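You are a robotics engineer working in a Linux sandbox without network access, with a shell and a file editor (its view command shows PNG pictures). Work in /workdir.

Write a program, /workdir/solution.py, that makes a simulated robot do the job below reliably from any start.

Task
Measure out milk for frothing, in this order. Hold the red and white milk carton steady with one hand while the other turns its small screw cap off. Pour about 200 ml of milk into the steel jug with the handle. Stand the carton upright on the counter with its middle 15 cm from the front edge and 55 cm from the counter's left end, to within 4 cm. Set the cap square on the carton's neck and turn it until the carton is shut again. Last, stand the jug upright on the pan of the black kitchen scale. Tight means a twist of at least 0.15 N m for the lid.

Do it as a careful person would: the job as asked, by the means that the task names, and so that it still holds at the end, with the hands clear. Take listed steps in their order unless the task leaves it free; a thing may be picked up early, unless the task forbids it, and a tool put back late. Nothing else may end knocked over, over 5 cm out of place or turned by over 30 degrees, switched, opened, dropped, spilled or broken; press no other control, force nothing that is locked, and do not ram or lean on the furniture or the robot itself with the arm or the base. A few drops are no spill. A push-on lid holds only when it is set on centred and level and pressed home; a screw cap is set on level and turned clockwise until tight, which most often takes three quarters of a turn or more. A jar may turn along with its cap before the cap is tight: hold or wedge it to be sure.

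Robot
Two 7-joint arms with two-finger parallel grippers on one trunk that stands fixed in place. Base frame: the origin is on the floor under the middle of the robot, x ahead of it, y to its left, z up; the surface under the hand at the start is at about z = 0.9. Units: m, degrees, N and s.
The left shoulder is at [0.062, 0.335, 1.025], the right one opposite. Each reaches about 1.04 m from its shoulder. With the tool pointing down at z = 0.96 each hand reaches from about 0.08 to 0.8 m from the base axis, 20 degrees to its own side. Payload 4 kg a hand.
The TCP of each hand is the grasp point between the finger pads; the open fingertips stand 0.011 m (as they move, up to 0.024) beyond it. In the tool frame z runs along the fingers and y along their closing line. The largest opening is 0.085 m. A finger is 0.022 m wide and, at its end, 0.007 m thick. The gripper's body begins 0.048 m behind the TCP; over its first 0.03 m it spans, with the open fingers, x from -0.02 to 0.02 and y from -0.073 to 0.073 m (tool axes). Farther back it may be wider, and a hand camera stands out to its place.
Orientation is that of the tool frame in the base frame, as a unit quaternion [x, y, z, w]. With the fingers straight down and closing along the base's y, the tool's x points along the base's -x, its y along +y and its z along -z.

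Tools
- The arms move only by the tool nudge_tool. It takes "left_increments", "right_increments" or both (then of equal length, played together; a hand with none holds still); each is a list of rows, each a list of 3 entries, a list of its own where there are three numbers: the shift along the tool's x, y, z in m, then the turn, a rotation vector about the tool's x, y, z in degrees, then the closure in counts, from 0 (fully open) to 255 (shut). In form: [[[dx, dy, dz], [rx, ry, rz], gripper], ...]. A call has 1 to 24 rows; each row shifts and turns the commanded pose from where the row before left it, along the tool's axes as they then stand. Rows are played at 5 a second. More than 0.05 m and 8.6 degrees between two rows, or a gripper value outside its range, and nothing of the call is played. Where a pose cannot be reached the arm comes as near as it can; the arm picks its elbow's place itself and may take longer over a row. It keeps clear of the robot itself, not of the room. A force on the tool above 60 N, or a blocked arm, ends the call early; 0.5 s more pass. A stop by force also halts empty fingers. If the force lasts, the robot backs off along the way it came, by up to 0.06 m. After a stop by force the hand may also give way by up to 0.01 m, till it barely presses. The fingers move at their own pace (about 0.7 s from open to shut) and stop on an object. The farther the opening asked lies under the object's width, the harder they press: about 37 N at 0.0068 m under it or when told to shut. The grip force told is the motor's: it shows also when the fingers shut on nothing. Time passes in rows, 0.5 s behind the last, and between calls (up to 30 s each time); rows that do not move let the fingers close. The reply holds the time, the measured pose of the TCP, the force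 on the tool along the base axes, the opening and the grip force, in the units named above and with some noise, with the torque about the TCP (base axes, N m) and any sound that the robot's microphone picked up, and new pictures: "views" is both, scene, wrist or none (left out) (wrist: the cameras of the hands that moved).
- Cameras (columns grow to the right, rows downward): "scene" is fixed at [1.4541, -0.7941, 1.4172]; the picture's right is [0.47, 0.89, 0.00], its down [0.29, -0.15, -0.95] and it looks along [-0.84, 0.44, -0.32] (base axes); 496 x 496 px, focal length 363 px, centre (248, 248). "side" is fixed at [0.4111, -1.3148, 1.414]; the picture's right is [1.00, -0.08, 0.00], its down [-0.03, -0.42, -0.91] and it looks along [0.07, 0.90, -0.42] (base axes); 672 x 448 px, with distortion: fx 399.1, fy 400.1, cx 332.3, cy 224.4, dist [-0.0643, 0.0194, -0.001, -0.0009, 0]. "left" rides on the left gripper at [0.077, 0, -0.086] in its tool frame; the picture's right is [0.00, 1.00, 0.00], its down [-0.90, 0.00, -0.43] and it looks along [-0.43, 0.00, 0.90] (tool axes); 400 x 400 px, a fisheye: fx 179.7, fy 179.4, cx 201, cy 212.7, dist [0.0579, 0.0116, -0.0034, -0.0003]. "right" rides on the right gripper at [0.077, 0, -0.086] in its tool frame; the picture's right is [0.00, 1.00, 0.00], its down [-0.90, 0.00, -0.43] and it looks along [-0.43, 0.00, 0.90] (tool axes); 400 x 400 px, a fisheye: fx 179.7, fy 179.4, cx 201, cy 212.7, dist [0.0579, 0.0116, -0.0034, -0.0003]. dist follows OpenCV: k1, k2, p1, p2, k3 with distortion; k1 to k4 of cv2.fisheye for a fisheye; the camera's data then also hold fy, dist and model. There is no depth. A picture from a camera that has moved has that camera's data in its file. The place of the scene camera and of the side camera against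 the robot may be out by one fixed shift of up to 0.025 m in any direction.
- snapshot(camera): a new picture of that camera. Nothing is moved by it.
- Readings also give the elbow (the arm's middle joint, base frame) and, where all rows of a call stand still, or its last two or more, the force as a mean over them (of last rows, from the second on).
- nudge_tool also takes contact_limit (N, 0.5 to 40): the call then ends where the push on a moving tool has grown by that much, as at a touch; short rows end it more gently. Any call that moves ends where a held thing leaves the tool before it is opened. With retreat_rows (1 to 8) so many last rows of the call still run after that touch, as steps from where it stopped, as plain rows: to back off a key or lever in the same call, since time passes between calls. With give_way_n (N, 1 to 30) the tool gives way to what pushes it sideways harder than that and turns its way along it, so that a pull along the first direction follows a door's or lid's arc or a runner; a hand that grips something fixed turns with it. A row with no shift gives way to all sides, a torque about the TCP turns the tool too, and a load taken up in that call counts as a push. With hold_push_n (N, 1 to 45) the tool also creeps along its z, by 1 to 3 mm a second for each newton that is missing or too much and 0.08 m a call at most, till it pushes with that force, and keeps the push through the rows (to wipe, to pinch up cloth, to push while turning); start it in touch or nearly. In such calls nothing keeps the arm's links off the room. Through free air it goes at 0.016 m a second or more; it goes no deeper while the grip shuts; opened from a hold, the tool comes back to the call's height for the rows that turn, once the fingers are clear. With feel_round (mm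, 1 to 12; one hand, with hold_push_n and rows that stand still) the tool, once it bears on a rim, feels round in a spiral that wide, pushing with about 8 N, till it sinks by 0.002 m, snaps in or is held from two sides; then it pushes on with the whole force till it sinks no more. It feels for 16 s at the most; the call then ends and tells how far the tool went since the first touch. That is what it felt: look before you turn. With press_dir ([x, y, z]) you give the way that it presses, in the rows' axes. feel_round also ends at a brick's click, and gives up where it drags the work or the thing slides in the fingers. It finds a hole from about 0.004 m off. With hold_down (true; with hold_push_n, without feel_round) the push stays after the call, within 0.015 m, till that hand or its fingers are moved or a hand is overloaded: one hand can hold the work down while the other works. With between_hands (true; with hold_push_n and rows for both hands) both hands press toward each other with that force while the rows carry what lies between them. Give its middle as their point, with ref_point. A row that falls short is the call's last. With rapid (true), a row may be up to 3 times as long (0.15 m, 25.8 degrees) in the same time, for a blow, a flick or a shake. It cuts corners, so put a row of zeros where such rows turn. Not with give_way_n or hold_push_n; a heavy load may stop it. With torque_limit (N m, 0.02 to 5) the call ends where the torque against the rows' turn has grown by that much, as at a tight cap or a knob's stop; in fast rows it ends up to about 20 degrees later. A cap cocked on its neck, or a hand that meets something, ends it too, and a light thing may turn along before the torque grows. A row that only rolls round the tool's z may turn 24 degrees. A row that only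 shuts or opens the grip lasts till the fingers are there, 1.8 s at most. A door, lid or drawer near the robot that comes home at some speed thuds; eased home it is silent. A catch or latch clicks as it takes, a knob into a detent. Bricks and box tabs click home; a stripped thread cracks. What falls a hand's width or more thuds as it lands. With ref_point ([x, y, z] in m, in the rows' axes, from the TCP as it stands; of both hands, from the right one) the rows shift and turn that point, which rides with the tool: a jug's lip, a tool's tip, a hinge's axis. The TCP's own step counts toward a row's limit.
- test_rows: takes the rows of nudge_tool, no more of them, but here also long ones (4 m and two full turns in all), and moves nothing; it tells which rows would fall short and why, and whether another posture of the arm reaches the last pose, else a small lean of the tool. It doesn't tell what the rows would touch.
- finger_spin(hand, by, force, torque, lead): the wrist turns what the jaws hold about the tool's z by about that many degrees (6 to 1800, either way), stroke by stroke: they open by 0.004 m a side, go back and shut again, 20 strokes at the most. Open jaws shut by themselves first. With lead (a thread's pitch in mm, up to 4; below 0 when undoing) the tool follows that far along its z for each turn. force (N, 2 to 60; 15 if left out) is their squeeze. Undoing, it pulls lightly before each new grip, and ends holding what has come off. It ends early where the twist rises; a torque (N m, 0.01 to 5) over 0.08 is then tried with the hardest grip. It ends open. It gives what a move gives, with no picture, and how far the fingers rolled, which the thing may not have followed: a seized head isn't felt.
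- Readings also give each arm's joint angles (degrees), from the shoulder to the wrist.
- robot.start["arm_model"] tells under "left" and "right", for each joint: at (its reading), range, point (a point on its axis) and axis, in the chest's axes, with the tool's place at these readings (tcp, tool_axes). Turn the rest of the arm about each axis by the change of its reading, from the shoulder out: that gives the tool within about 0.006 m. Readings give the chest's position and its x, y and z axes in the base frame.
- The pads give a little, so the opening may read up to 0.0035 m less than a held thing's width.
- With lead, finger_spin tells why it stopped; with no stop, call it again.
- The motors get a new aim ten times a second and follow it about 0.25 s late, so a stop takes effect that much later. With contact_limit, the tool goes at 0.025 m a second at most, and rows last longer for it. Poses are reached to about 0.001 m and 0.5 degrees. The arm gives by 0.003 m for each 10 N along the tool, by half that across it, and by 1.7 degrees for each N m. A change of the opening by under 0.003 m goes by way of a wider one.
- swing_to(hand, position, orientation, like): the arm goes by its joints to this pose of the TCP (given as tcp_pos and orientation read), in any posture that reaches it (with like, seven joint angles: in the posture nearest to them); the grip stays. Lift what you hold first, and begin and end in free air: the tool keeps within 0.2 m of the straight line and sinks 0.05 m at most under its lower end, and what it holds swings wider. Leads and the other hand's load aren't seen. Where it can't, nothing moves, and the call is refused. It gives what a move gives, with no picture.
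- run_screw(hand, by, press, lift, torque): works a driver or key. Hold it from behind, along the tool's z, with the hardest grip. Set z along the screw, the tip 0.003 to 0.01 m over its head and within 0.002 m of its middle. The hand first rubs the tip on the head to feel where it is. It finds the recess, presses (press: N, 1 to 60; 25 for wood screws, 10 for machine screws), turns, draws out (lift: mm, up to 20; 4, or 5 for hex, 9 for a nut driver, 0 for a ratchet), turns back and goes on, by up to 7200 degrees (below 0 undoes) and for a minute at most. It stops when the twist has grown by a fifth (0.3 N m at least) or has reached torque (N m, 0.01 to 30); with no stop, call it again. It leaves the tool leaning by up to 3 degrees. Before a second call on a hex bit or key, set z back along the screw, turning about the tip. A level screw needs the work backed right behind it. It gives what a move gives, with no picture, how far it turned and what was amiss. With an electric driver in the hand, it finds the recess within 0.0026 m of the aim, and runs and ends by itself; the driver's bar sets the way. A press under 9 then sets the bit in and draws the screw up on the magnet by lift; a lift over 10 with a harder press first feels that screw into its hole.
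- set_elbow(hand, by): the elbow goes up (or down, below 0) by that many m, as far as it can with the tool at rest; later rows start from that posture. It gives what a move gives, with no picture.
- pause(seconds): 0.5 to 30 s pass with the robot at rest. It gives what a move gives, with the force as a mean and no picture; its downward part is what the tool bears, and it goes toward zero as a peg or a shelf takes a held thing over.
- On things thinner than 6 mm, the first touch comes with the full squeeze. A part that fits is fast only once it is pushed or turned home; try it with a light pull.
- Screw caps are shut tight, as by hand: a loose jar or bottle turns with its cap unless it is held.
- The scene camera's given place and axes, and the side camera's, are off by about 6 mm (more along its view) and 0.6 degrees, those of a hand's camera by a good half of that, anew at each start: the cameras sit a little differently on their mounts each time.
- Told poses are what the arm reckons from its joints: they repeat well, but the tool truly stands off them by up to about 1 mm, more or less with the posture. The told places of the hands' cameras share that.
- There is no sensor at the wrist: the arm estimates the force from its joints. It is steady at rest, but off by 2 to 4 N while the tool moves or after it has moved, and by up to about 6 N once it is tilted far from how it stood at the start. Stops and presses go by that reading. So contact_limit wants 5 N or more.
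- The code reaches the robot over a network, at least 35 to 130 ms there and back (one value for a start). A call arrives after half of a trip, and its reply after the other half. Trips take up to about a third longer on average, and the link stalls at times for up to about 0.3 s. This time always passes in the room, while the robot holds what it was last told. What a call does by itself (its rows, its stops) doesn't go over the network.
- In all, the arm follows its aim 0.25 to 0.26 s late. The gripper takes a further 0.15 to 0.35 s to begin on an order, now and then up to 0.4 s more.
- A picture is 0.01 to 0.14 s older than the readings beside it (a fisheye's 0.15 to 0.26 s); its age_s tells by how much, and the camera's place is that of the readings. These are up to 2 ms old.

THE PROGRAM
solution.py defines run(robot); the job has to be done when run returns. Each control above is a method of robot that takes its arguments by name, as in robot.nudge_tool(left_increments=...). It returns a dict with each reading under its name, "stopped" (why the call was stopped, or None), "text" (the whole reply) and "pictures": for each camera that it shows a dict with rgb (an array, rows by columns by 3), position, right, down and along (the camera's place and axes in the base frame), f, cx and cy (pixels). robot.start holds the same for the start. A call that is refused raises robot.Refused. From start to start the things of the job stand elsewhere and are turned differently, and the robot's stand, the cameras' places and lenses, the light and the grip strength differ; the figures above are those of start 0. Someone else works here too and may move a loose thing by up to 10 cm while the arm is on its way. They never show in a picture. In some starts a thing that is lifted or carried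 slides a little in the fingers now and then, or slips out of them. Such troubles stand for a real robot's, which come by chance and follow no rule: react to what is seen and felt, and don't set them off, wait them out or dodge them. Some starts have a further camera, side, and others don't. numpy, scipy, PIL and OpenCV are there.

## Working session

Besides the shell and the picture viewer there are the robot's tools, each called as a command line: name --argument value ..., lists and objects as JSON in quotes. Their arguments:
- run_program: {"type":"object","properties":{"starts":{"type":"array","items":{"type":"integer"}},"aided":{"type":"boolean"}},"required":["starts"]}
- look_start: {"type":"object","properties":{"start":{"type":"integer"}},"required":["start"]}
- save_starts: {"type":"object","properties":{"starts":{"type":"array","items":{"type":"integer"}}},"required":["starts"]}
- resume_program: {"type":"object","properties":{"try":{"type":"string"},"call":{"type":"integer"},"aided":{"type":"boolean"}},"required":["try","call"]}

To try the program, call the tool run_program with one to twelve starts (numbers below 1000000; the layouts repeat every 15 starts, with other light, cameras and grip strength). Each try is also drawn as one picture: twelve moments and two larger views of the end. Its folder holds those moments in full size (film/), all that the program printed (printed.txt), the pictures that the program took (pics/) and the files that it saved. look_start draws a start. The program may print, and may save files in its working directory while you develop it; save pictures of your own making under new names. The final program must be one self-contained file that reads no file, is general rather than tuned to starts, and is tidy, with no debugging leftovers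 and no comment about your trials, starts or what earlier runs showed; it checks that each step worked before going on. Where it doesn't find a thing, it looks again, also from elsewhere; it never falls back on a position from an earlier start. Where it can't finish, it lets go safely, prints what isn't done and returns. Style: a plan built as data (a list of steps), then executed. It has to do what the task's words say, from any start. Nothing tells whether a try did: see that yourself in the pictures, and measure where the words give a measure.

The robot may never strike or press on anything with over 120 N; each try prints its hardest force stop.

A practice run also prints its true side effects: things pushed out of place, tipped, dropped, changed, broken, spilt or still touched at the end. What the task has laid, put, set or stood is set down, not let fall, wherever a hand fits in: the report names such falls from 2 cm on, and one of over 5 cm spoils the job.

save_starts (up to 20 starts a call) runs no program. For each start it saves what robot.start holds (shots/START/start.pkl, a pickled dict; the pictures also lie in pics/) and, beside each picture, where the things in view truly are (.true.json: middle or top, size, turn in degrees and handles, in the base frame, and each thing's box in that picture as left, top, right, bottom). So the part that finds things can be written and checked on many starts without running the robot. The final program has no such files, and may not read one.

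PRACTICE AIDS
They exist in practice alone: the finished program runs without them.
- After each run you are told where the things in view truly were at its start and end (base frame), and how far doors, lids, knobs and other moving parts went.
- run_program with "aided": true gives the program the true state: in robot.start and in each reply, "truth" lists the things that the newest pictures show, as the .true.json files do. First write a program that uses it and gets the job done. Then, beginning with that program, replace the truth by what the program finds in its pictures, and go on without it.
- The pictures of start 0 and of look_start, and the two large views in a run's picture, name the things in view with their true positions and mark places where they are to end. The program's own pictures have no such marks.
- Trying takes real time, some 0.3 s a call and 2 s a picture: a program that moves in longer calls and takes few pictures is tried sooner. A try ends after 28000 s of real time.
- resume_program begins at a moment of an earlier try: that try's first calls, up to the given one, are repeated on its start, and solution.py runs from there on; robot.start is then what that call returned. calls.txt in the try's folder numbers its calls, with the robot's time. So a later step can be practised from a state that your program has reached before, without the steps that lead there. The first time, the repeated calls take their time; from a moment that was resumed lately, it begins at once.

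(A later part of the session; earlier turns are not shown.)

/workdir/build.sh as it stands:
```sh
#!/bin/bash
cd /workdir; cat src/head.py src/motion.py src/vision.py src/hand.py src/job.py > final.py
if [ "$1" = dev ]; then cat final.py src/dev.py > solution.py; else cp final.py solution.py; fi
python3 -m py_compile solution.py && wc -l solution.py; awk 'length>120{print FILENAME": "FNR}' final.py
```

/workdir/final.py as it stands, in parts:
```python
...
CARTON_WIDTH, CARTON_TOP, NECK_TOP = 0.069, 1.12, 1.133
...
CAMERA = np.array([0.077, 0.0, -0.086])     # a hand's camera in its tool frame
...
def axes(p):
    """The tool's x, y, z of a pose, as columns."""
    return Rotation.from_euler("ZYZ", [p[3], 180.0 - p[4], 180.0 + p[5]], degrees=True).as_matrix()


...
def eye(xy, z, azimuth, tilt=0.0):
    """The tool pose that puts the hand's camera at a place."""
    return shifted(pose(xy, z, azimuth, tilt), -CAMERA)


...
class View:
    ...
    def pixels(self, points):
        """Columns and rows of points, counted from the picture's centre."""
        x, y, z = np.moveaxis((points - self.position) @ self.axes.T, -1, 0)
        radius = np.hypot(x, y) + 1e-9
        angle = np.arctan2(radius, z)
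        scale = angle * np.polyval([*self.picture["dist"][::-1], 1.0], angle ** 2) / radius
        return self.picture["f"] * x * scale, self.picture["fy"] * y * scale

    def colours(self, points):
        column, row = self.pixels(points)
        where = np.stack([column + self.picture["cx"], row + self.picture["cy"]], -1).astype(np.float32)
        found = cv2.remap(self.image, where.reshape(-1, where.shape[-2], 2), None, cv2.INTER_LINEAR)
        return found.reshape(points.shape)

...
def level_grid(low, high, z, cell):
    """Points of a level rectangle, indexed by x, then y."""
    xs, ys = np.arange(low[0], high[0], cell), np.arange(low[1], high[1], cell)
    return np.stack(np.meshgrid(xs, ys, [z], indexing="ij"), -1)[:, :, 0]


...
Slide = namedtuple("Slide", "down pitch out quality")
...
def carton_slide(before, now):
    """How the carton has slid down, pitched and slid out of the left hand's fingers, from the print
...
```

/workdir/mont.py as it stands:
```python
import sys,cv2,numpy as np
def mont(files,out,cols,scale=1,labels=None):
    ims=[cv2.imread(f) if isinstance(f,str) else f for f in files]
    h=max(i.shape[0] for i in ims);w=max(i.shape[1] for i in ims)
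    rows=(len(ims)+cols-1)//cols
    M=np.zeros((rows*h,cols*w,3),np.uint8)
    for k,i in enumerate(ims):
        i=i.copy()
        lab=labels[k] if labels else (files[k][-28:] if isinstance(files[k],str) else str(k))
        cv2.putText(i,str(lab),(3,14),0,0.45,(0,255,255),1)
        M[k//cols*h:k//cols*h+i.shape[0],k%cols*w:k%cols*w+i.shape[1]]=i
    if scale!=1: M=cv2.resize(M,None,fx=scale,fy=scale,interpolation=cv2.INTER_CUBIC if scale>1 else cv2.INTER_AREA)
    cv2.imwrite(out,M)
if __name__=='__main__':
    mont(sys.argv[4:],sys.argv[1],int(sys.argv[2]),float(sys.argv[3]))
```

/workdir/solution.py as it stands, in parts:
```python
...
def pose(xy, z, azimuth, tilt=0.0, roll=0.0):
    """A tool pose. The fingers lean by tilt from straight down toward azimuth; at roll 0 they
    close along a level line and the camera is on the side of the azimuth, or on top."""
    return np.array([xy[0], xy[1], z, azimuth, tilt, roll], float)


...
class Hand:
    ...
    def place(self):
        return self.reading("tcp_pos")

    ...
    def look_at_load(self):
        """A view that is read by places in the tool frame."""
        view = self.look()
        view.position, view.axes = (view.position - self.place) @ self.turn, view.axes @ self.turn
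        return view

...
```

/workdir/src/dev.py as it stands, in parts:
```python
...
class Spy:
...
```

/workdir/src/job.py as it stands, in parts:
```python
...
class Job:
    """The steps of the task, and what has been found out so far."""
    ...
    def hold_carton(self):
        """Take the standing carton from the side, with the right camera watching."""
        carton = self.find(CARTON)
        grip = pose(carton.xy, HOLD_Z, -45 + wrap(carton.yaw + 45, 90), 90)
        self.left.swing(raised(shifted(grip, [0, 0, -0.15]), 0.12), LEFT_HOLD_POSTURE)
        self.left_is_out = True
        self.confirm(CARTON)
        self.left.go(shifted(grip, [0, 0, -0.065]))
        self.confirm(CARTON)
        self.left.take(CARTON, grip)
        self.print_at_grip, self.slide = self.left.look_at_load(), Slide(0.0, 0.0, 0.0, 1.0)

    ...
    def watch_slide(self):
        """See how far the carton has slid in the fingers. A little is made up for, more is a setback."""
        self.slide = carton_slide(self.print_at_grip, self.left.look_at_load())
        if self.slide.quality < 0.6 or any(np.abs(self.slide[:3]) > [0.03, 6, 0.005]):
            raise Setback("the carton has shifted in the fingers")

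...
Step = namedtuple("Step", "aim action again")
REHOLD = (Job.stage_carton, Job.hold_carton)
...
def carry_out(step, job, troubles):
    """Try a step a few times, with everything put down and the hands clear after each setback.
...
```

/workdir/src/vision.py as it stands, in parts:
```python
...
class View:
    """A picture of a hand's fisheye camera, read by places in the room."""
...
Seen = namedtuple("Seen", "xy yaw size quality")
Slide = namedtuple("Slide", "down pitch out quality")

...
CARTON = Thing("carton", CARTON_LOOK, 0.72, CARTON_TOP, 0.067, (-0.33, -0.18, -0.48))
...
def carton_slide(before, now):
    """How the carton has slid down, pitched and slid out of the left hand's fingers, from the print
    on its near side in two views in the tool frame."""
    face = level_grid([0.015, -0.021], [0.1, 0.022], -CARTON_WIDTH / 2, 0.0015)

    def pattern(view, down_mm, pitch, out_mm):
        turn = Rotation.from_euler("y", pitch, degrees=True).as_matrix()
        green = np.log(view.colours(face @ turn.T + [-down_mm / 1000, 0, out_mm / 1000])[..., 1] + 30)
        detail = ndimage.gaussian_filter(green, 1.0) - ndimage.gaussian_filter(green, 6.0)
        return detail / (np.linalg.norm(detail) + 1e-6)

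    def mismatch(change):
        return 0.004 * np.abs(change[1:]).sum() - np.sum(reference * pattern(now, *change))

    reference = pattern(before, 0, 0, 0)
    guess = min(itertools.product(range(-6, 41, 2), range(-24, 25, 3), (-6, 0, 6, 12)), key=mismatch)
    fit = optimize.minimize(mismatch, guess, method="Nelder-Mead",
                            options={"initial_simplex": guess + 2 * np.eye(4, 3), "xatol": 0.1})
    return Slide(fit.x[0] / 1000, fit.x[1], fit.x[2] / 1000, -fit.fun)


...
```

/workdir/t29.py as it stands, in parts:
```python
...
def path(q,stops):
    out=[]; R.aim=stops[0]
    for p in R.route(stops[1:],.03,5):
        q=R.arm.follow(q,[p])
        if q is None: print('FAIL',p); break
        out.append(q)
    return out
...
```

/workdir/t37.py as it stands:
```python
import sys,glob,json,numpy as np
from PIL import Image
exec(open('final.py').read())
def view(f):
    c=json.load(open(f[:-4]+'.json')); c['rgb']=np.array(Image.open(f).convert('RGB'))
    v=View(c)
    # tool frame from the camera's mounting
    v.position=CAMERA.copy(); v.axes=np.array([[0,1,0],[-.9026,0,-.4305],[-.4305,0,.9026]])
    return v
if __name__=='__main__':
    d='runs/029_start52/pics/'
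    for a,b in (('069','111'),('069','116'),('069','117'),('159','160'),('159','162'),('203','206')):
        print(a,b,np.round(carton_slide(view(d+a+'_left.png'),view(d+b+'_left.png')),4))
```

resume_program --try "029_start52" --call 135 --aided true

```text
start 52: the program ran to its end; ended at 265 s after 2 calls; force stops 0; side effects: milk is still touched; picture: runs/030_start52/film.png
truly, at the start (base frame, m): milk carton middle [0.55, -0.317, 1.016], turned -150.0 degrees; steel milk jug middle [0.545, 0.033, 0.955], turned -47.0 degrees; counter front strip top [0.53, -0.35, 0.9], turned -90.0 degrees; kitchen scale pan top [0.818, 0.201, 0.918], turned -90.0 degrees; lid middle [0.55, -0.317, 1.131], turned -150.0 degrees
truly, at the end (base frame, m): milk carton middle [0.556, -0.248, 1.034], turned -135.0 degrees; steel milk jug middle [0.539, -0.006, 0.955], turned 44.0 degrees; counter front strip top [0.53, -0.35, 0.9], turned -90.0 degrees; kitchen scale pan top [0.818, 0.201, 0.918], turned -90.0 degrees; paper cup middle [0.73, -0.219, 0.959], turned -100.0 degrees; left tray key middle [0.755, -0.364, 0.942], slid to -0.0 (shut 0.0, open 0.002); paper cup middle [0.745, -0.104, 0.959], turned -80.0 degrees; middle tray key middle [0.755, -0.408, 0.942], slid to -0.0 (shut 0.0, open 0.002); lid middle [0.526, -0.489, 0.905], turned 49.0 degrees; ice key middle [0.802, -0.364, 0.955], slid to -0.0 (shut 0.0, open 0.002); right tray key middle [0.755, -0.452, 0.942], slid to -0.0 (shut 0.0, open 0.002); cold water key middle [0.802, -0.408, 0.955], slid to -0.0 (shut 0.0, open 0.002); plastic cup middle [0.855, -0.209, 0.959], turned -90.0 degrees; pump switch middle [0.754, -0.496, 0.948], turned to 90.0 degrees (shut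 0.0, open 90.0); hot tap key middle [0.802, -0.452, 0.955], slid to -0.0 (shut 0.0, open 0.002); cup lid middle [0.72, 0.021, 0.906], turned -75.0 degrees
truly, parts that move: left tray key slides from 0 (shut) to 2 (open) mm: -0 at the start, -0 to -0 on the way, -0 at the end; middle tray key slides from 0 (shut) to 2 (open) mm: -0 at the start, -0 to -0 on the way, -0 at the end; right tray key slides from 0 (shut) to 2 (open) mm: -0 at the start, -0 to -0 on the way, -0 at the end; ice key slides from 0 (shut) to 2 (open) mm: -0 at the start, -0 to -0 on the way, -0 at the end; pump switch turns from 0 (shut) to 90 (open) degrees: 90 at the start, 90 to 90 on the way, 90 at the end; cold water key slides from 0 (shut) to 2 (open) mm: -0 at the start, -0 to -0 on the way, -0 at the end; hot tap key slides from 0 (shut) to 2 (open) mm: -0 at the start, -0 to -0 on the way, -0 at the end; soda key slides from 0 (shut) to 2 (open) mm: -0 at the start, -0 to -0 on the way, -0 at the end
{'left_tcp_pos': [0.5565, -0.248, 1.0443], 'left_orientation': [0.653, -0.272, 0.653, 0.272], 'left_ft_force': [3.3, -1.2, -8.0], 'left_ft_torque': [0.03, -0.23, -0.22], 'left_width': 0.0671, 'left_grasp_force': 26.6, 'left_joint angles': [52.8, 45.5, 1.2, 105.3, -7.7, -60.7, 3.0], 'left_elbow': [0.246, 0.0939, 1.3202]}
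taken
[{'name': 'milk carton', 'centre': [0.556, -0.247, 1.034], 'size': [0.069, 0.069, 0.233], 'yaw': -135.0, 'tilt': 19, 'foot_top_z': [0.913, 1.156]}]
{'left_width': 0.0671, 'left_grasp_force': 26.5}
```

```bash
cd /workdir && cat > t38.py <<'E'
from t37 import *
sys.path.insert(0,'src')
from mont import mont
d='runs/029_start52/pics/'
A,B=view(d+'159_left.png'),view(d+'162_left.png')
face = level_grid([0.005, -0.033], [0.11, 0.033], -CARTON_WIDTH / 2, 0.0005)
def pts(down,pitch,out):
    return face @ Rotation.from_euler("y", pitch, degrees=True).as_matrix().T + [-down/1000,0,out/1000]
ims=[A.colours(pts(0,0,0))[::-1]];labs=['ref']
for c in ((17,0,1),(10,19,0),(8,19,0),(12,19,0),(10,17,0),(10,21,0),(10,19,4)):
    P=pts(*c); im=B.colours(P); dep=(P-B.position)@B.axes[2]; dist=np.linalg.norm(P-B.position,axis=-1)
    for lim,col in ((.02,(0,255,0)),(.025,(0,0,255))): im[np.abs(dep-lim)<.0002]=col
    ims.append(im[::-1]); labs.append(str(c))
mont([np.uint8(i)[...,::-1] for i in ims],'v/a.png',8,1.1,labs)
E
python3 t38.py; cat vt.py; ls -d runs/*/ | wc -l; ls runs/*/snap_*watch_slide*.pkl runs/*/snap_*recover*.pkl 2>/dev/null | cut -d/ -f2 | uniq -c | awk '{printf "%s:%s ",$2,$1}'
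```

```text
import sys,glob,pickle,re,time
src=open('src/head.py').read()+''.join(open(f'src/{n}.py').read() for n in ('motion','vision','hand','job'))
exec(src)
def snaps(runs,pat):
    for d in sorted(glob.glob(runs)):
        for f in sorted(glob.glob(d+'/snap*.pkl')):
            tag=f.split('snap_')[1][4:-4]
            if re.fullmatch(pat,tag):
                s=pickle.load(open(f,'rb')); s['T']={t['name']:t for t in s['truth'] or []}; s['run']=d; s['tag']=tag; s['name']=d.split('/')[1].replace('_start','/')+' '+f.split('snap_')[1][:-4]
                s['R']=Rotation.from_quat(s['last'][s['cam']+'_orientation']).as_matrix()
                yield s
def jug(s):
    t=s['T']['steel milk jug']; return np.array(t['centre'][:2])-0.0195*heading(t['yaw']), t['yaw'], t['centre'][2]+0.055
def ew(s):
    t=s['T']['counter front strip']['top']; return t[0]-0.13,t[1]+0.65
103
014_start1:13 014_start11:14 014_start14:9 014_start6:10 014_start7:9 016_start1:9 016_start10:9 016_start11:14 016_start2:9 016_start3:20 016_start4:9 019_start0:7 019_start12:7 019_start13:7 019_start5:7 019_start8:11 019_start9:12 020_start1:7 020_start10:7 020_start11:12 020_start3:7 020_start7:9 020_start9:14 021_start17:13 021_start19:13 021_start21:13 021_start23:17 021_start24:13 021_start29:13 025_start30:13 025_start31:13 025_start32:13 025_start33:13 025_start34:13 025_start35:14 025_start36:13 025_start37:13 027_start45:1 
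```

View /workdir/v/a.png

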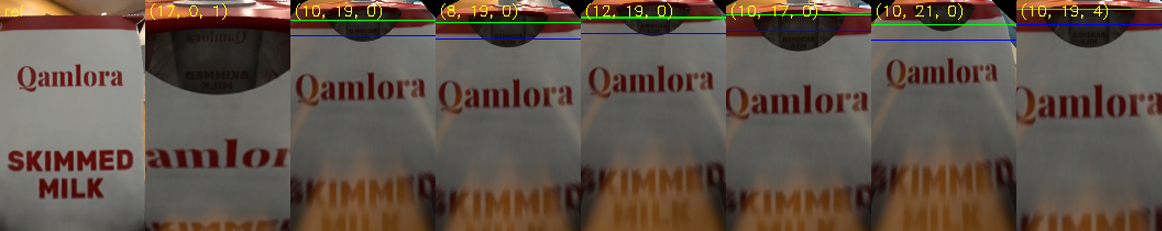

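```bash
cd /workdir && cat > t39.py <<'E'
# dataset of (reference, now) left views while the carton is held
from t37 import *
import pickle, os
pairs=[]
for d in sorted(glob.glob('runs/0[12][0-9]_start*')):
    if int(d[5:8])<14 or int(d[5:8]) in (22,23,24,27,28): continue
    fs=sorted(glob.glob(d+'/pics/*_left.png'),key=lambda f:int(f.split('/')[-1].split('_')[0]))
    ref=None
    for f in fs:
        c=json.load(open(f[:-4]+'.json'))
        p=np.array(c['position']); al=np.array(c['along'])
        if p[2]>1.25 or f.endswith('000_left.png'): continue
        upright=abs(al[2]+.43)<.02 and abs(c['right'][2])<.02
        az=np.degrees(np.arctan2(al[1],al[0]))
        if ref is None: ref=f; refs=[f]; continue
        # a new grip: upright at the hold height and the carton seen in a fresh grip
        pairs.append((d[5:],ref,f,upright and abs(p[2]-1.097)<.004,p[2]))
pickle.dump(pairs,open('pairs.pkl','wb')); print(len(pairs))
from multiprocessing import Pool
def byrun(run):
    out=[]; P=[p for p in pairs if p[0]==run]; ref=P[0][1]; last=None
    for r,_,f,stand,z in P:
        s=carton_slide(view(ref),view(f))
        if stand and last is not None and last[1] and (s.quality<.85 or max(abs(s.down),abs(s.out))>.0015):
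            pass
        bad=s.quality<.85 or abs(s.pitch)>4 or s.down>.01
        if stand and (s.quality<.93 or abs(s.pitch)<3) and last is not None and last[0]!='fresh' and s.quality<.93 and np.linalg.norm(np.array(json.load(open(f[:-4]+'.json'))['position'])-last[2])>.02:
            ref=f; last=('fresh',False,np.array(json.load(open(f[:-4]+'.json'))['position'])); continue
        out.append((r,ref,f,tuple(s)))
        last=('x',bad,np.array(json.load(open(f[:-4]+'.json'))['position']))
    return out
with Pool() as p: res=sum(p.map(byrun,sorted({p[0] for p in pairs})),[])
pickle.dump(res,open('slides.pkl','wb'))
q=np.array([r[3][3] for r in res]); print(len(res),np.histogram(q,[0,.5,.6,.7,.8,.85,.9,.95,1.01]))
for r in res:
    s=r[3]
    if s[3]<.9 or abs(s[1])>4 or s[0]>.012: print(r[0],r[1][-12:-9],r[2][-12:-9],np.round([s[0]*1000,s[1],s[2]*1000,s[3]],2))
E
nproc; time OMP_NUM_THREADS=1 python3 t39.py
```

```text
2
830
829 (array([  4,   4,   9,  16,  11,   5,  64, 716]), array([0.  , 0.5 , 0.6 , 0.7 , 0.8 , 0.85, 0.9 , 0.95, 1.01]))
014_start1 064 086 [29.88 -0.    8.69  0.9 ]
014_start1 064 087 [2.985e+01 1.000e-02 8.590e+00 9.000e-01]
014_start1 064 122 [ 7.28 18.4  -0.23  0.76]
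014_start1 064 123 [ 6.55 18.64 -0.49  0.76]
014_start6 072 114 [17.9   8.99 -0.    0.9 ]
014_start6 072 115 [ 1.756e+01  9.140e+00 -1.000e-02  9.000e-01]
014_start7 071 113 [ 3.65  4.64 -0.85  0.96]
014_start7 071 114 [ 3.67  4.6  -0.83  0.96]
016_start11 089 114 [ 6.26 17.16 -0.34  0.74]
016_start11 089 117 [ 6.53 16.93 -0.42  0.77]
016_start11 089 209 [ 8.02 11.36  0.49  0.87]
016_start11 089 210 [ 7.98 11.37  0.48  0.87]
016_start3 070 090 [16.45 19.19  2.28  0.84]
016_start3 070 091 [16.87 18.81  1.98  0.84]
016_start3 070 140 [16.49 18.02  0.59  0.83]
016_start3 070 141 [16.54 17.91  0.45  0.83]
016_start3 070 196 [24.29 15.95  6.33  0.82]
016_start3 070 198 [20.37 15.19  0.78  0.83]
019_start8 068 088 [ 6.14 17.55  0.16  0.79]
019_start8 068 089 [ 6.06 17.61  0.13  0.79]
019_start8 068 136 [26.41  0.03  8.83  0.92]
019_start8 068 137 [2.641e+01 1.000e-02 8.870e+00 9.200e-01]
020_start11 071 100 [ 5.02 17.79 -0.56  0.75]
020_start11 071 102 [ 5.67 17.21 -0.67  0.77]
020_start7 069 089 [ 8.09 20.17 -2.55  0.67]
020_start7 069 090 [13.46 18.78 -0.39  0.56]
020_start9 067 087 [26.09  0.6   4.81  0.89]
020_start9 067 093 [-5.46 -4.4   2.35  0.84]
020_start9 067 095 [ 4.76 -6.99  4.51  0.92]
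020_start9 067 096 [ 4.71 -6.95  4.67  0.92]
020_start9 067 145 [ 8.46 18.42  4.72  0.81]
020_start9 067 146 [10.35 17.91  5.87  0.8 ]
020_start9 067 190 [2.611e+01 1.000e-02 5.500e+00 9.200e-01]
020_start9 067 191 [2.60e+01 1.00e-02 5.28e+00 9.20e-01]
021_start23 067 087 [25.27 15.92  1.63  0.48]
021_start23 067 088 [30.29 14.22  2.94  0.47]
021_start23 067 121 [24.88 15.4   0.88  0.51]
021_start23 067 122 [24.27 15.56  0.64  0.5 ]
025_start35 073 124 [ 7.92 15.98  1.15  0.77]
025_start35 073 125 [ 8.2  15.72  1.04  0.77]
026_start44 069 089 [33.43 24.1  12.    0.38]
026_start44 069 090 [33.55 24.09 12.04  0.39]
026_start44 069 141 [27.54 20.25  7.23  0.66]
026_start44 069 142 [27.34 20.32  7.22  0.66]
026_start44 069 204 [1.033e+01 1.818e+01 1.000e-02 8.500e-01]
026_start44 069 205 [10.44 18.11  0.    0.85]
026_start45 086 114 [13.97 19.08  0.95  0.75]
026_start45 086 116 [13.22 19.06  0.5   0.76]
026_start46 070 092 [ 8.05 18.76 -1.68  0.68]
026_start46 070 093 [ 8.17 18.7  -1.63  0.68]
026_start49 070 092 [ 9.17 19.54  1.57  0.76]
026_start49 070 093 [ 9.18 19.48  1.49  0.76]
029_start51 086 106 [ 3.67 23.57  1.46  0.75]
029_start51 086 107 [ 2.46 24.38  2.1   0.75]
029_start52 069 116 [ 5.   10.02 -2.39  0.9 ]
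029_start52 069 117 [ 4.97 10.04 -2.4   0.91]
029_start52 069 162 [1.588e+01 1.000e-02 5.800e-01 6.500e-01]
029_start55 071 099 [15.59 17.69 -0.63  0.6 ]
029_start55 071 101 [15.95 17.5  -0.44  0.59]
029_start60 100 123 [ 6.55 21.19  0.07  0.69]
029_start60 100 124 [ 6.21 21.31 -0.04  0.69]
real	3m31.811s
user	6m42.635s
sys	0m1.859s
```

```bash
cd /workdir && cat > t40.py <<'E'
from t37 import *
import pickle,time
sys.path.insert(0,'src')
from mont import mont
def slide2(before, now):
    face = level_grid([0.015, -0.024], [0.1, 0.025], -CARTON_WIDTH / 2, 0.0015)

    def pattern(view, down_mm, pitch, out_mm):
        points = face @ Rotation.from_euler("y", pitch, degrees=True).as_matrix().T + [-down_mm / 1000, 0, out_mm / 1000]
        seen = np.clip((np.linalg.norm(points - CAMERA, axis=-1) - NEAR) / 0.004, 0, 1) * (view.pixels(points)[1] < ROW)
        green = np.log(view.colours(points)[..., 1] + 30) * seen
        fine, coarse = (cv2.GaussianBlur(green, (0, 0), s) / (cv2.GaussianBlur(seen, (0, 0), s) + 1e-6) for s in (1, SIG))
        return (fine - coarse) * seen, seen

    def likeness(change):
        detail, seen = pattern(now, *change)
        known = reference * seen
        return np.sum(known * detail) / (np.linalg.norm(known) * np.linalg.norm(detail) + 1e-6) * (seen.mean()) ** POW

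    def mismatch(change):
        return 0.002 * np.abs(change[1:]).sum() - likeness(change)

    reference, _ = pattern(before, 0, 0, 0)
    guesses = sorted(itertools.product(range(-6, 41, 2), range(-24, 28, 3), (-4, 0, 4, 8, 12)), key=mismatch)
    fits = [optimize.minimize(mismatch, guess, method="Nelder-Mead",
                            options={"initial_simplex": guess + 2 * np.eye(4, 3), "xatol": 0.1}) for guess in guesses[:K]]
    fit = min(fits, key=lambda fit: fit.fun)
    return Slide(fit.x[0] / 1000, fit.x[1], fit.x[2] / 1000, -fit.fun)
NEAR,ROW,SIG,POW,K=.03,120,4,.15,4
if __name__=='__main__':
    res=pickle.load(open('slides.pkl','rb'))
    sel=[r for r in res if r[3][3]<.78 and not r[2].endswith(('090_left.png','123_left.png','093_left.png','124_left.png','142_left.png','122_left.png','107_left.png','101_left.png','102_left.png','125_left.png','117_left.png','116_left.png','088_left.png'))]
    face = level_grid([0.005, -0.033], [0.11, 0.033], -CARTON_WIDTH / 2, 0.0007)
    def pts(down,pitch,out): return face @ Rotation.from_euler("y", pitch, degrees=True).as_matrix().T + [-down,0,out]
    rows=[[],[],[]];labs=[[],[],[]]
    for r in sel:
        A,B=view(r[1]),view(r[2]); t=time.time(); s=slide2(A,B); o=r[3]
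        print(r[0],r[2][-12:-9],np.round([o[0]*1000,o[1],o[2]*1000,o[3]],2),np.round([s[0]*1000,s[1],s[2]*1000,s[3]],2),round(time.time()-t,1))
        for k,(v,c) in enumerate(((A,(0,0,0)),(B,o[:3]),(B,s[:3]))):
            rows[k].append(np.uint8(v.colours(pts(*c))[::-1,:,::-1])); labs[k].append(r[0][1:3]+'/'+r[0][9:] if k==0 else f'{c[1]:.0f}')
    mont(sum(rows,[]),'v/a.png',len(sel),1,sum(labs,[]))
E
OMP_NUM_THREADS=1 python3 t40.py
```

```text
016_start11 114 [ 6.26 17.16 -0.34  0.74] [ 6.64 16.93 -0.35  0.69] 0.9
020_start11 100 [ 5.02 17.79 -0.56  0.75] [ 6.88 17.   -0.03  0.69] 0.9
020_start7 089 [ 8.09 20.17 -2.55  0.67] [13.4  18.9  -0.39  0.57] 0.9
021_start23 087 [25.27 15.92  1.63  0.48] [18.2  17.56 -0.97  0.52] 0.9
021_start23 121 [24.88 15.4   0.88  0.51] [23.48 15.67  0.35  0.51] 0.9
026_start44 089 [33.43 24.1  12.    0.38] [27.88 26.93  3.85  0.4 ] 0.9
026_start44 141 [27.54 20.25  7.23  0.66] [23.56 20.83  5.29  0.66] 0.9
026_start45 114 [13.97 19.08  0.95  0.75] [15.96 18.49  1.69  0.73] 0.9
026_start46 092 [ 8.05 18.76 -1.68  0.68] [ 8.01 18.95 -1.48  0.64] 0.9
026_start49 092 [ 9.17 19.54  1.57  0.76] [15.54 18.01  4.72  0.69] 0.9
029_start51 106 [ 3.67 23.57  1.46  0.75] [12.99 21.76  6.51  0.72] 0.9
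029_start52 162 [1.588e+01 1.000e-02 5.800e-01 6.500e-01] [15.93  0.05  0.61  0.61] 0.9
029_start55 099 [15.59 17.69 -0.63  0.6 ] [16.45 17.69 -0.05  0.57] 0.9
```

View /workdir/v/a.png

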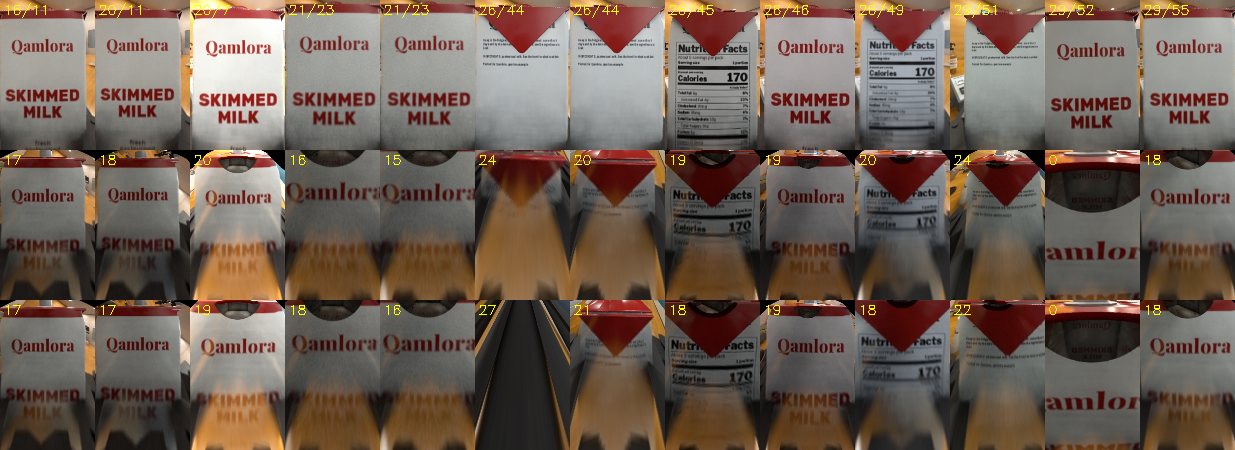

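```bash
cd /workdir && python3 - <<'E'
def sub(path, a, b):
    s=open(path).read(); assert s.count(a)==1,(path,a,s.count(a)); open(path,'w').write(s.replace(a,b))
sub('src/vision.py','Slide = namedtuple("Slide", "down pitch out quality")','Slide = namedtuple("Slide", "down pitch out")')
sub('src/vision.py','''    on its near side in two views in the tool frame."""''','''    on its near side in two views in the tool frame. A print that no longer matches has come too
    near to be made out: the carton then leans on the camera."""''')
sub('src/vision.py','''    return Slide(fit.x[0] / 1000, fit.x[1], fit.x[2] / 1000, -fit.fun)''','''    return Slide(fit.x[0] / 1000, fit.x[1], fit.x[2] / 1000) if -fit.fun > 0.75 else Slide(0.01, 16.0, 0.0)''')
sub('src/job.py','Slide(0.0, 0.0, 0.0, 1.0)','Slide(0.0, 0.0, 0.0)')
sub('src/job.py','if self.slide.quality < 0.6 or any(np.abs(self.slide[:3]) > [0.03, 6, 0.005]):','if any(np.abs(self.slide) > [0.03, 6, 0.005]):')
E
python3 - <<'E'
import base64,json,zlib,pickle
b=base64.b64encode(open('/workdir/runs/029_start52/pics/159_left.png','rb').read()).decode()
c=json.load(open('/workdir/runs/029_start52/pics/159_left.json'))
open('/workdir/src/x6.py','w').write(f'''
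import base64
def run(robot):
    spy = Spy(robot); job = Job(spy); R, L = job.right, job.left
    job.edge, job.end = 0.40, 0.30
    c = {c!r}
    c['rgb'] = cv2.imdecode(np.frombuffer(base64.b64decode("{b}"), np.uint8), 1)[..., ::-1]
    v = View(c); now = L.look_at_load(); v.position, v.axes = now.position, now.axes
    job.print_at_grip, job.slide = v, Slide(0, 0, 0)
    R.aim = pose(R.place, R.place[2], 0, 0); L.aim = pose(L.place, L.place[2], -45, 90)
    L.closure = 255; L.load = CARTON; job.left_is_out = True
    job.seen['jug'] = Seen(np.array([0.525, -0.02]), 45, 1, 1)
    job.seen['carton'] = Seen(L.place[:2], 45, 1, 1)
    def carton():
        return [(t['centre'], t['tilt']) for t in robot.snapshot(camera='left')['truth'] if 'carton' in t['name']]
    lg = L.let_go
    def let_go(*a):
        print('BEFORE', carton()); lg(*a); print('AFTER', carton())
    L.let_go = let_go
    print('RES', carry_out(Step('stand', Job.stand_carton, REHOLD), job, (Setback, robot.Refused)))
    print(' ' * 3000 + 'end')
''')
E
./build.sh dev; cat src/x6.py >> solution.py
```

```text
1156 solution.py
```

resume_program --try "029_start52" --call 135 --aided true

```text
start 52: the program ran to its end; ended at 308 s after 32 calls; force stops 0; side effects: milk is still touched; picture: runs/031_start52/film.png
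truly, at the start (base frame, m): milk carton middle [0.55, -0.317, 1.016], turned -150.0 degrees; steel milk jug middle [0.545, 0.033, 0.955], turned -47.0 degrees; counter front strip top [0.53, -0.35, 0.9], turned -90.0 degrees; kitchen scale pan top [0.818, 0.201, 0.918], turned -90.0 degrees; lid middle [0.55, -0.317, 1.131], turned -150.0 degrees
truly, at the end (base frame, m): milk carton middle [0.56, -0.249, 1.017], turned -134.0 degrees; steel milk jug middle [0.539, -0.006, 0.955], turned 44.0 degrees; counter front strip top [0.53, -0.35, 0.9], turned -90.0 degrees; kitchen scale pan top [0.818, 0.201, 0.918], turned -90.0 degrees; paper cup middle [0.73, -0.219, 0.959], turned -100.0 degrees; left tray key middle [0.755, -0.364, 0.942], slid to -0.0 (shut 0.0, open 0.002); paper cup middle [0.745, -0.104, 0.959], turned -80.0 degrees; middle tray key middle [0.755, -0.408, 0.942], slid to -0.0 (shut 0.0, open 0.002); lid middle [0.526, -0.489, 0.905], turned 49.0 degrees; ice key middle [0.802, -0.364, 0.955], slid to -0.0 (shut 0.0, open 0.002); right tray key middle [0.755, -0.452, 0.942], slid to -0.0 (shut 0.0, open 0.002); cold water key middle [0.802, -0.408, 0.955], slid to -0.0 (shut 0.0, open 0.002); plastic cup middle [0.855, -0.209, 0.959], turned -90.0 degrees; pump switch middle [0.754, -0.496, 0.948], turned to 90.0 degrees (shut 0.0, open 90.0); hot tap key middle [0.802, -0.452, 0.955], slid to -0.0 (shut 0.0, open 0.002); cup lid middle [0.72, 0.021, 0.906], turned -75.0 degrees
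truly, parts that move: left tray key slides from 0 (shut) to 2 (open) mm: -0 at the start, -0 to -0 on the way, -0 at the end; middle tray key slides from 0 (shut) to 2 (open) mm: -0 at the start, -0 to -0 on the way, -0 at the end; ice key slides from 0 (shut) to 2 (open) mm: -0 at the start, -0 to -0 on the way, -0 at the end; right tray key slides from 0 (shut) to 2 (open) mm: -0 at the start, -0 to -0 on the way, -0 at the end; cold water key slides from 0 (shut) to 2 (open) mm: -0 at the start, -0 to -0 on the way, -0 at the end; hot tap key slides from 0 (shut) to 2 (open) mm: -0 at the start, -0 to -0 on the way, -0 at the end; pump switch turns from 0 (shut) to 90 (open) degrees: 90 at the start, 90 to 90 on the way, 90 at the end; left counter drawer slides from 0 (shut) to 380 (open) mm: 0 at the start, 0 to 0 on the way, 0 at the end
                                                                                                                                                                                                                                                                                                                                                                                                                                                                                                                                                                                                                                                                                                                                                                                                                                                                                                                                                                                                                                                                                                                                                                                                                                                                                                                                                                                                                                                                                                                                                                                                      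                                                                                                                                                                                                                                                                                                                                                                                                                                                                                                                                                                                                                                                                                                                                                                                                                                                                                                                                                                                          end
```

```bash
cd /workdir; head -24 runs/031*/printed.txt | cut -c1-200; grep -E "RES|While|BEFORE|AFTER" runs/031*/printed.txt
```

```text
  snap 1 x C[0.556,-0.247,1.034]-135/19 J[0.539,-0.006,0.955]44/0 L[0.526,-0.489,0.905]49/0
  snap 2 stand_carton.watch_slide C[0.556,-0.248,1.034]-135/19 J[0.539,-0.006,0.955]44/0 L[0.526,-0.489,0.905]49/0
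    = carton_slide 0.01 16.0 0.0
While trying to stand: the carton has shifted in the fingers
  snap 3 recover C[0.556,-0.248,1.034]-135/19 J[0.539,-0.006,0.955]44/0 L[0.526,-0.489,0.905]49/0
    = carton_slide 0.01 16.0 0.0
  265.9 recover l (5s) P[0.5563,-0.2484,1.0554] J[53,36,2,100,-12,-30,7] F[2.0,-0.8,-8.4] w0.0671 g27.0 t15.87 
  268.7 recover.feel l (5s) P[0.557,-0.2482,1.027] J[53,39,2,101,-12,-34,7] F[2.7,-1.3,-5.8] w0.0671 g26.5 t16.29 stopped in row 10 (left hand): FORCE
  269.5 recover.settle l (1s) P[0.5557,-0.248,1.0293] J[53,38,1,101,-11,-34,7] F[2.1,-1.3,-7.5] w0.0671 g26.2 t16.05 
  271.2 recover.feel l (3s) P[0.5584,-0.2494,1.0267] J[52,39,1,101,-11,-34,6] F[3.4,-3.0,-5.5] w0.0671 g26.6 t15.87 stopped in row 4 (left hand): FORCE
BEFORE [([0.556, -0.247, 1.017], 2)]
  273.3 recover.jaws l (3s) P[0.5574,-0.2482,1.0254] J[53,39,1,101,-12,-34,7] F[2.9,-1.5,-1.2] w0.0851 g0.1 t15.87 
AFTER [([0.559, -0.249, 1.016], 0)]
  274.2 recover.jaws r (1s) P[0.4687,-0.327,1.1835] J[-17,15,-26,65,7,101,-6] F[1.8,0.2,-3.4] w0.0851 g0.0 E[0.16,-0.37,1.43] 
  276.2 recover.fly r (2s) P[0.3977,-0.4797,1.2676] J[-42,2,-12,66,-7,100,28] F[1.6,-0.6,-3.0] w0.0851 g0.0 E[0.06,-0.34,1.45] 
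BEFORE [([0.559, -0.249, 1.016], 0)]
  277.1 recover.jaws l (1s) P[0.5574,-0.2482,1.0255] J[53,39,1,101,-12,-34,7] F[2.5,-1.6,-1.3] w0.0851 g0.0 t15.94 
AFTER [([0.559, -0.249, 1.016], 0)]
  278.4 recover.back_off l (1s) P[0.5145,-0.2045,1.0447] J[53,32,1,112,-12,-38,7] F[3.4,-2.2,-2.9] w0.0851 g0.1 t16.06 
  279.9 recover.release_carton l (2s) P[0.4838,-0.1746,1.1972] J[62,12,10,108,-25,-15,21] F[3.0,-3.0,-1.9] w0.0851 g0.0 t15.78 
  286.8 recover.swing l (7s) P[0.2005,0.1199,1.2201] J[49,-7,-5,80,-1,106,0] F[0.8,-0.7,1.2] w0.0851 g0.0 t90.00 
  289.2 stage_carton.fly r (2s) P[0.4813,-0.2494,1.1825] J[-6,19,-28,61,9,102,-18] F[0.7,-1.2,-1.9] w0.0851 g0.1 E[0.19,-0.35,1.42] 
  snap 4 stage_carton.inspect C[0.559,-0.249,1.016]-135/0 J[0.539,-0.006,0.955]44/0 L[0.526,-0.489,0.905]49/0
    = locate [ 0.5607 -0.2484] -44.3303 0.9498 1.0
While trying to stand: the carton has shifted in the fingers
BEFORE [([0.556, -0.247, 1.017], 2)]
AFTER [([0.559, -0.249, 1.016], 0)]
BEFORE [([0.559, -0.249, 1.016], 0)]
AFTER [([0.559, -0.249, 1.016], 0)]
RES True
```

```bash
cd /workdir && ./build.sh && rm -rf src_bak_032 && cp -r src src_bak_032
```

```text
1098 solution.py
```

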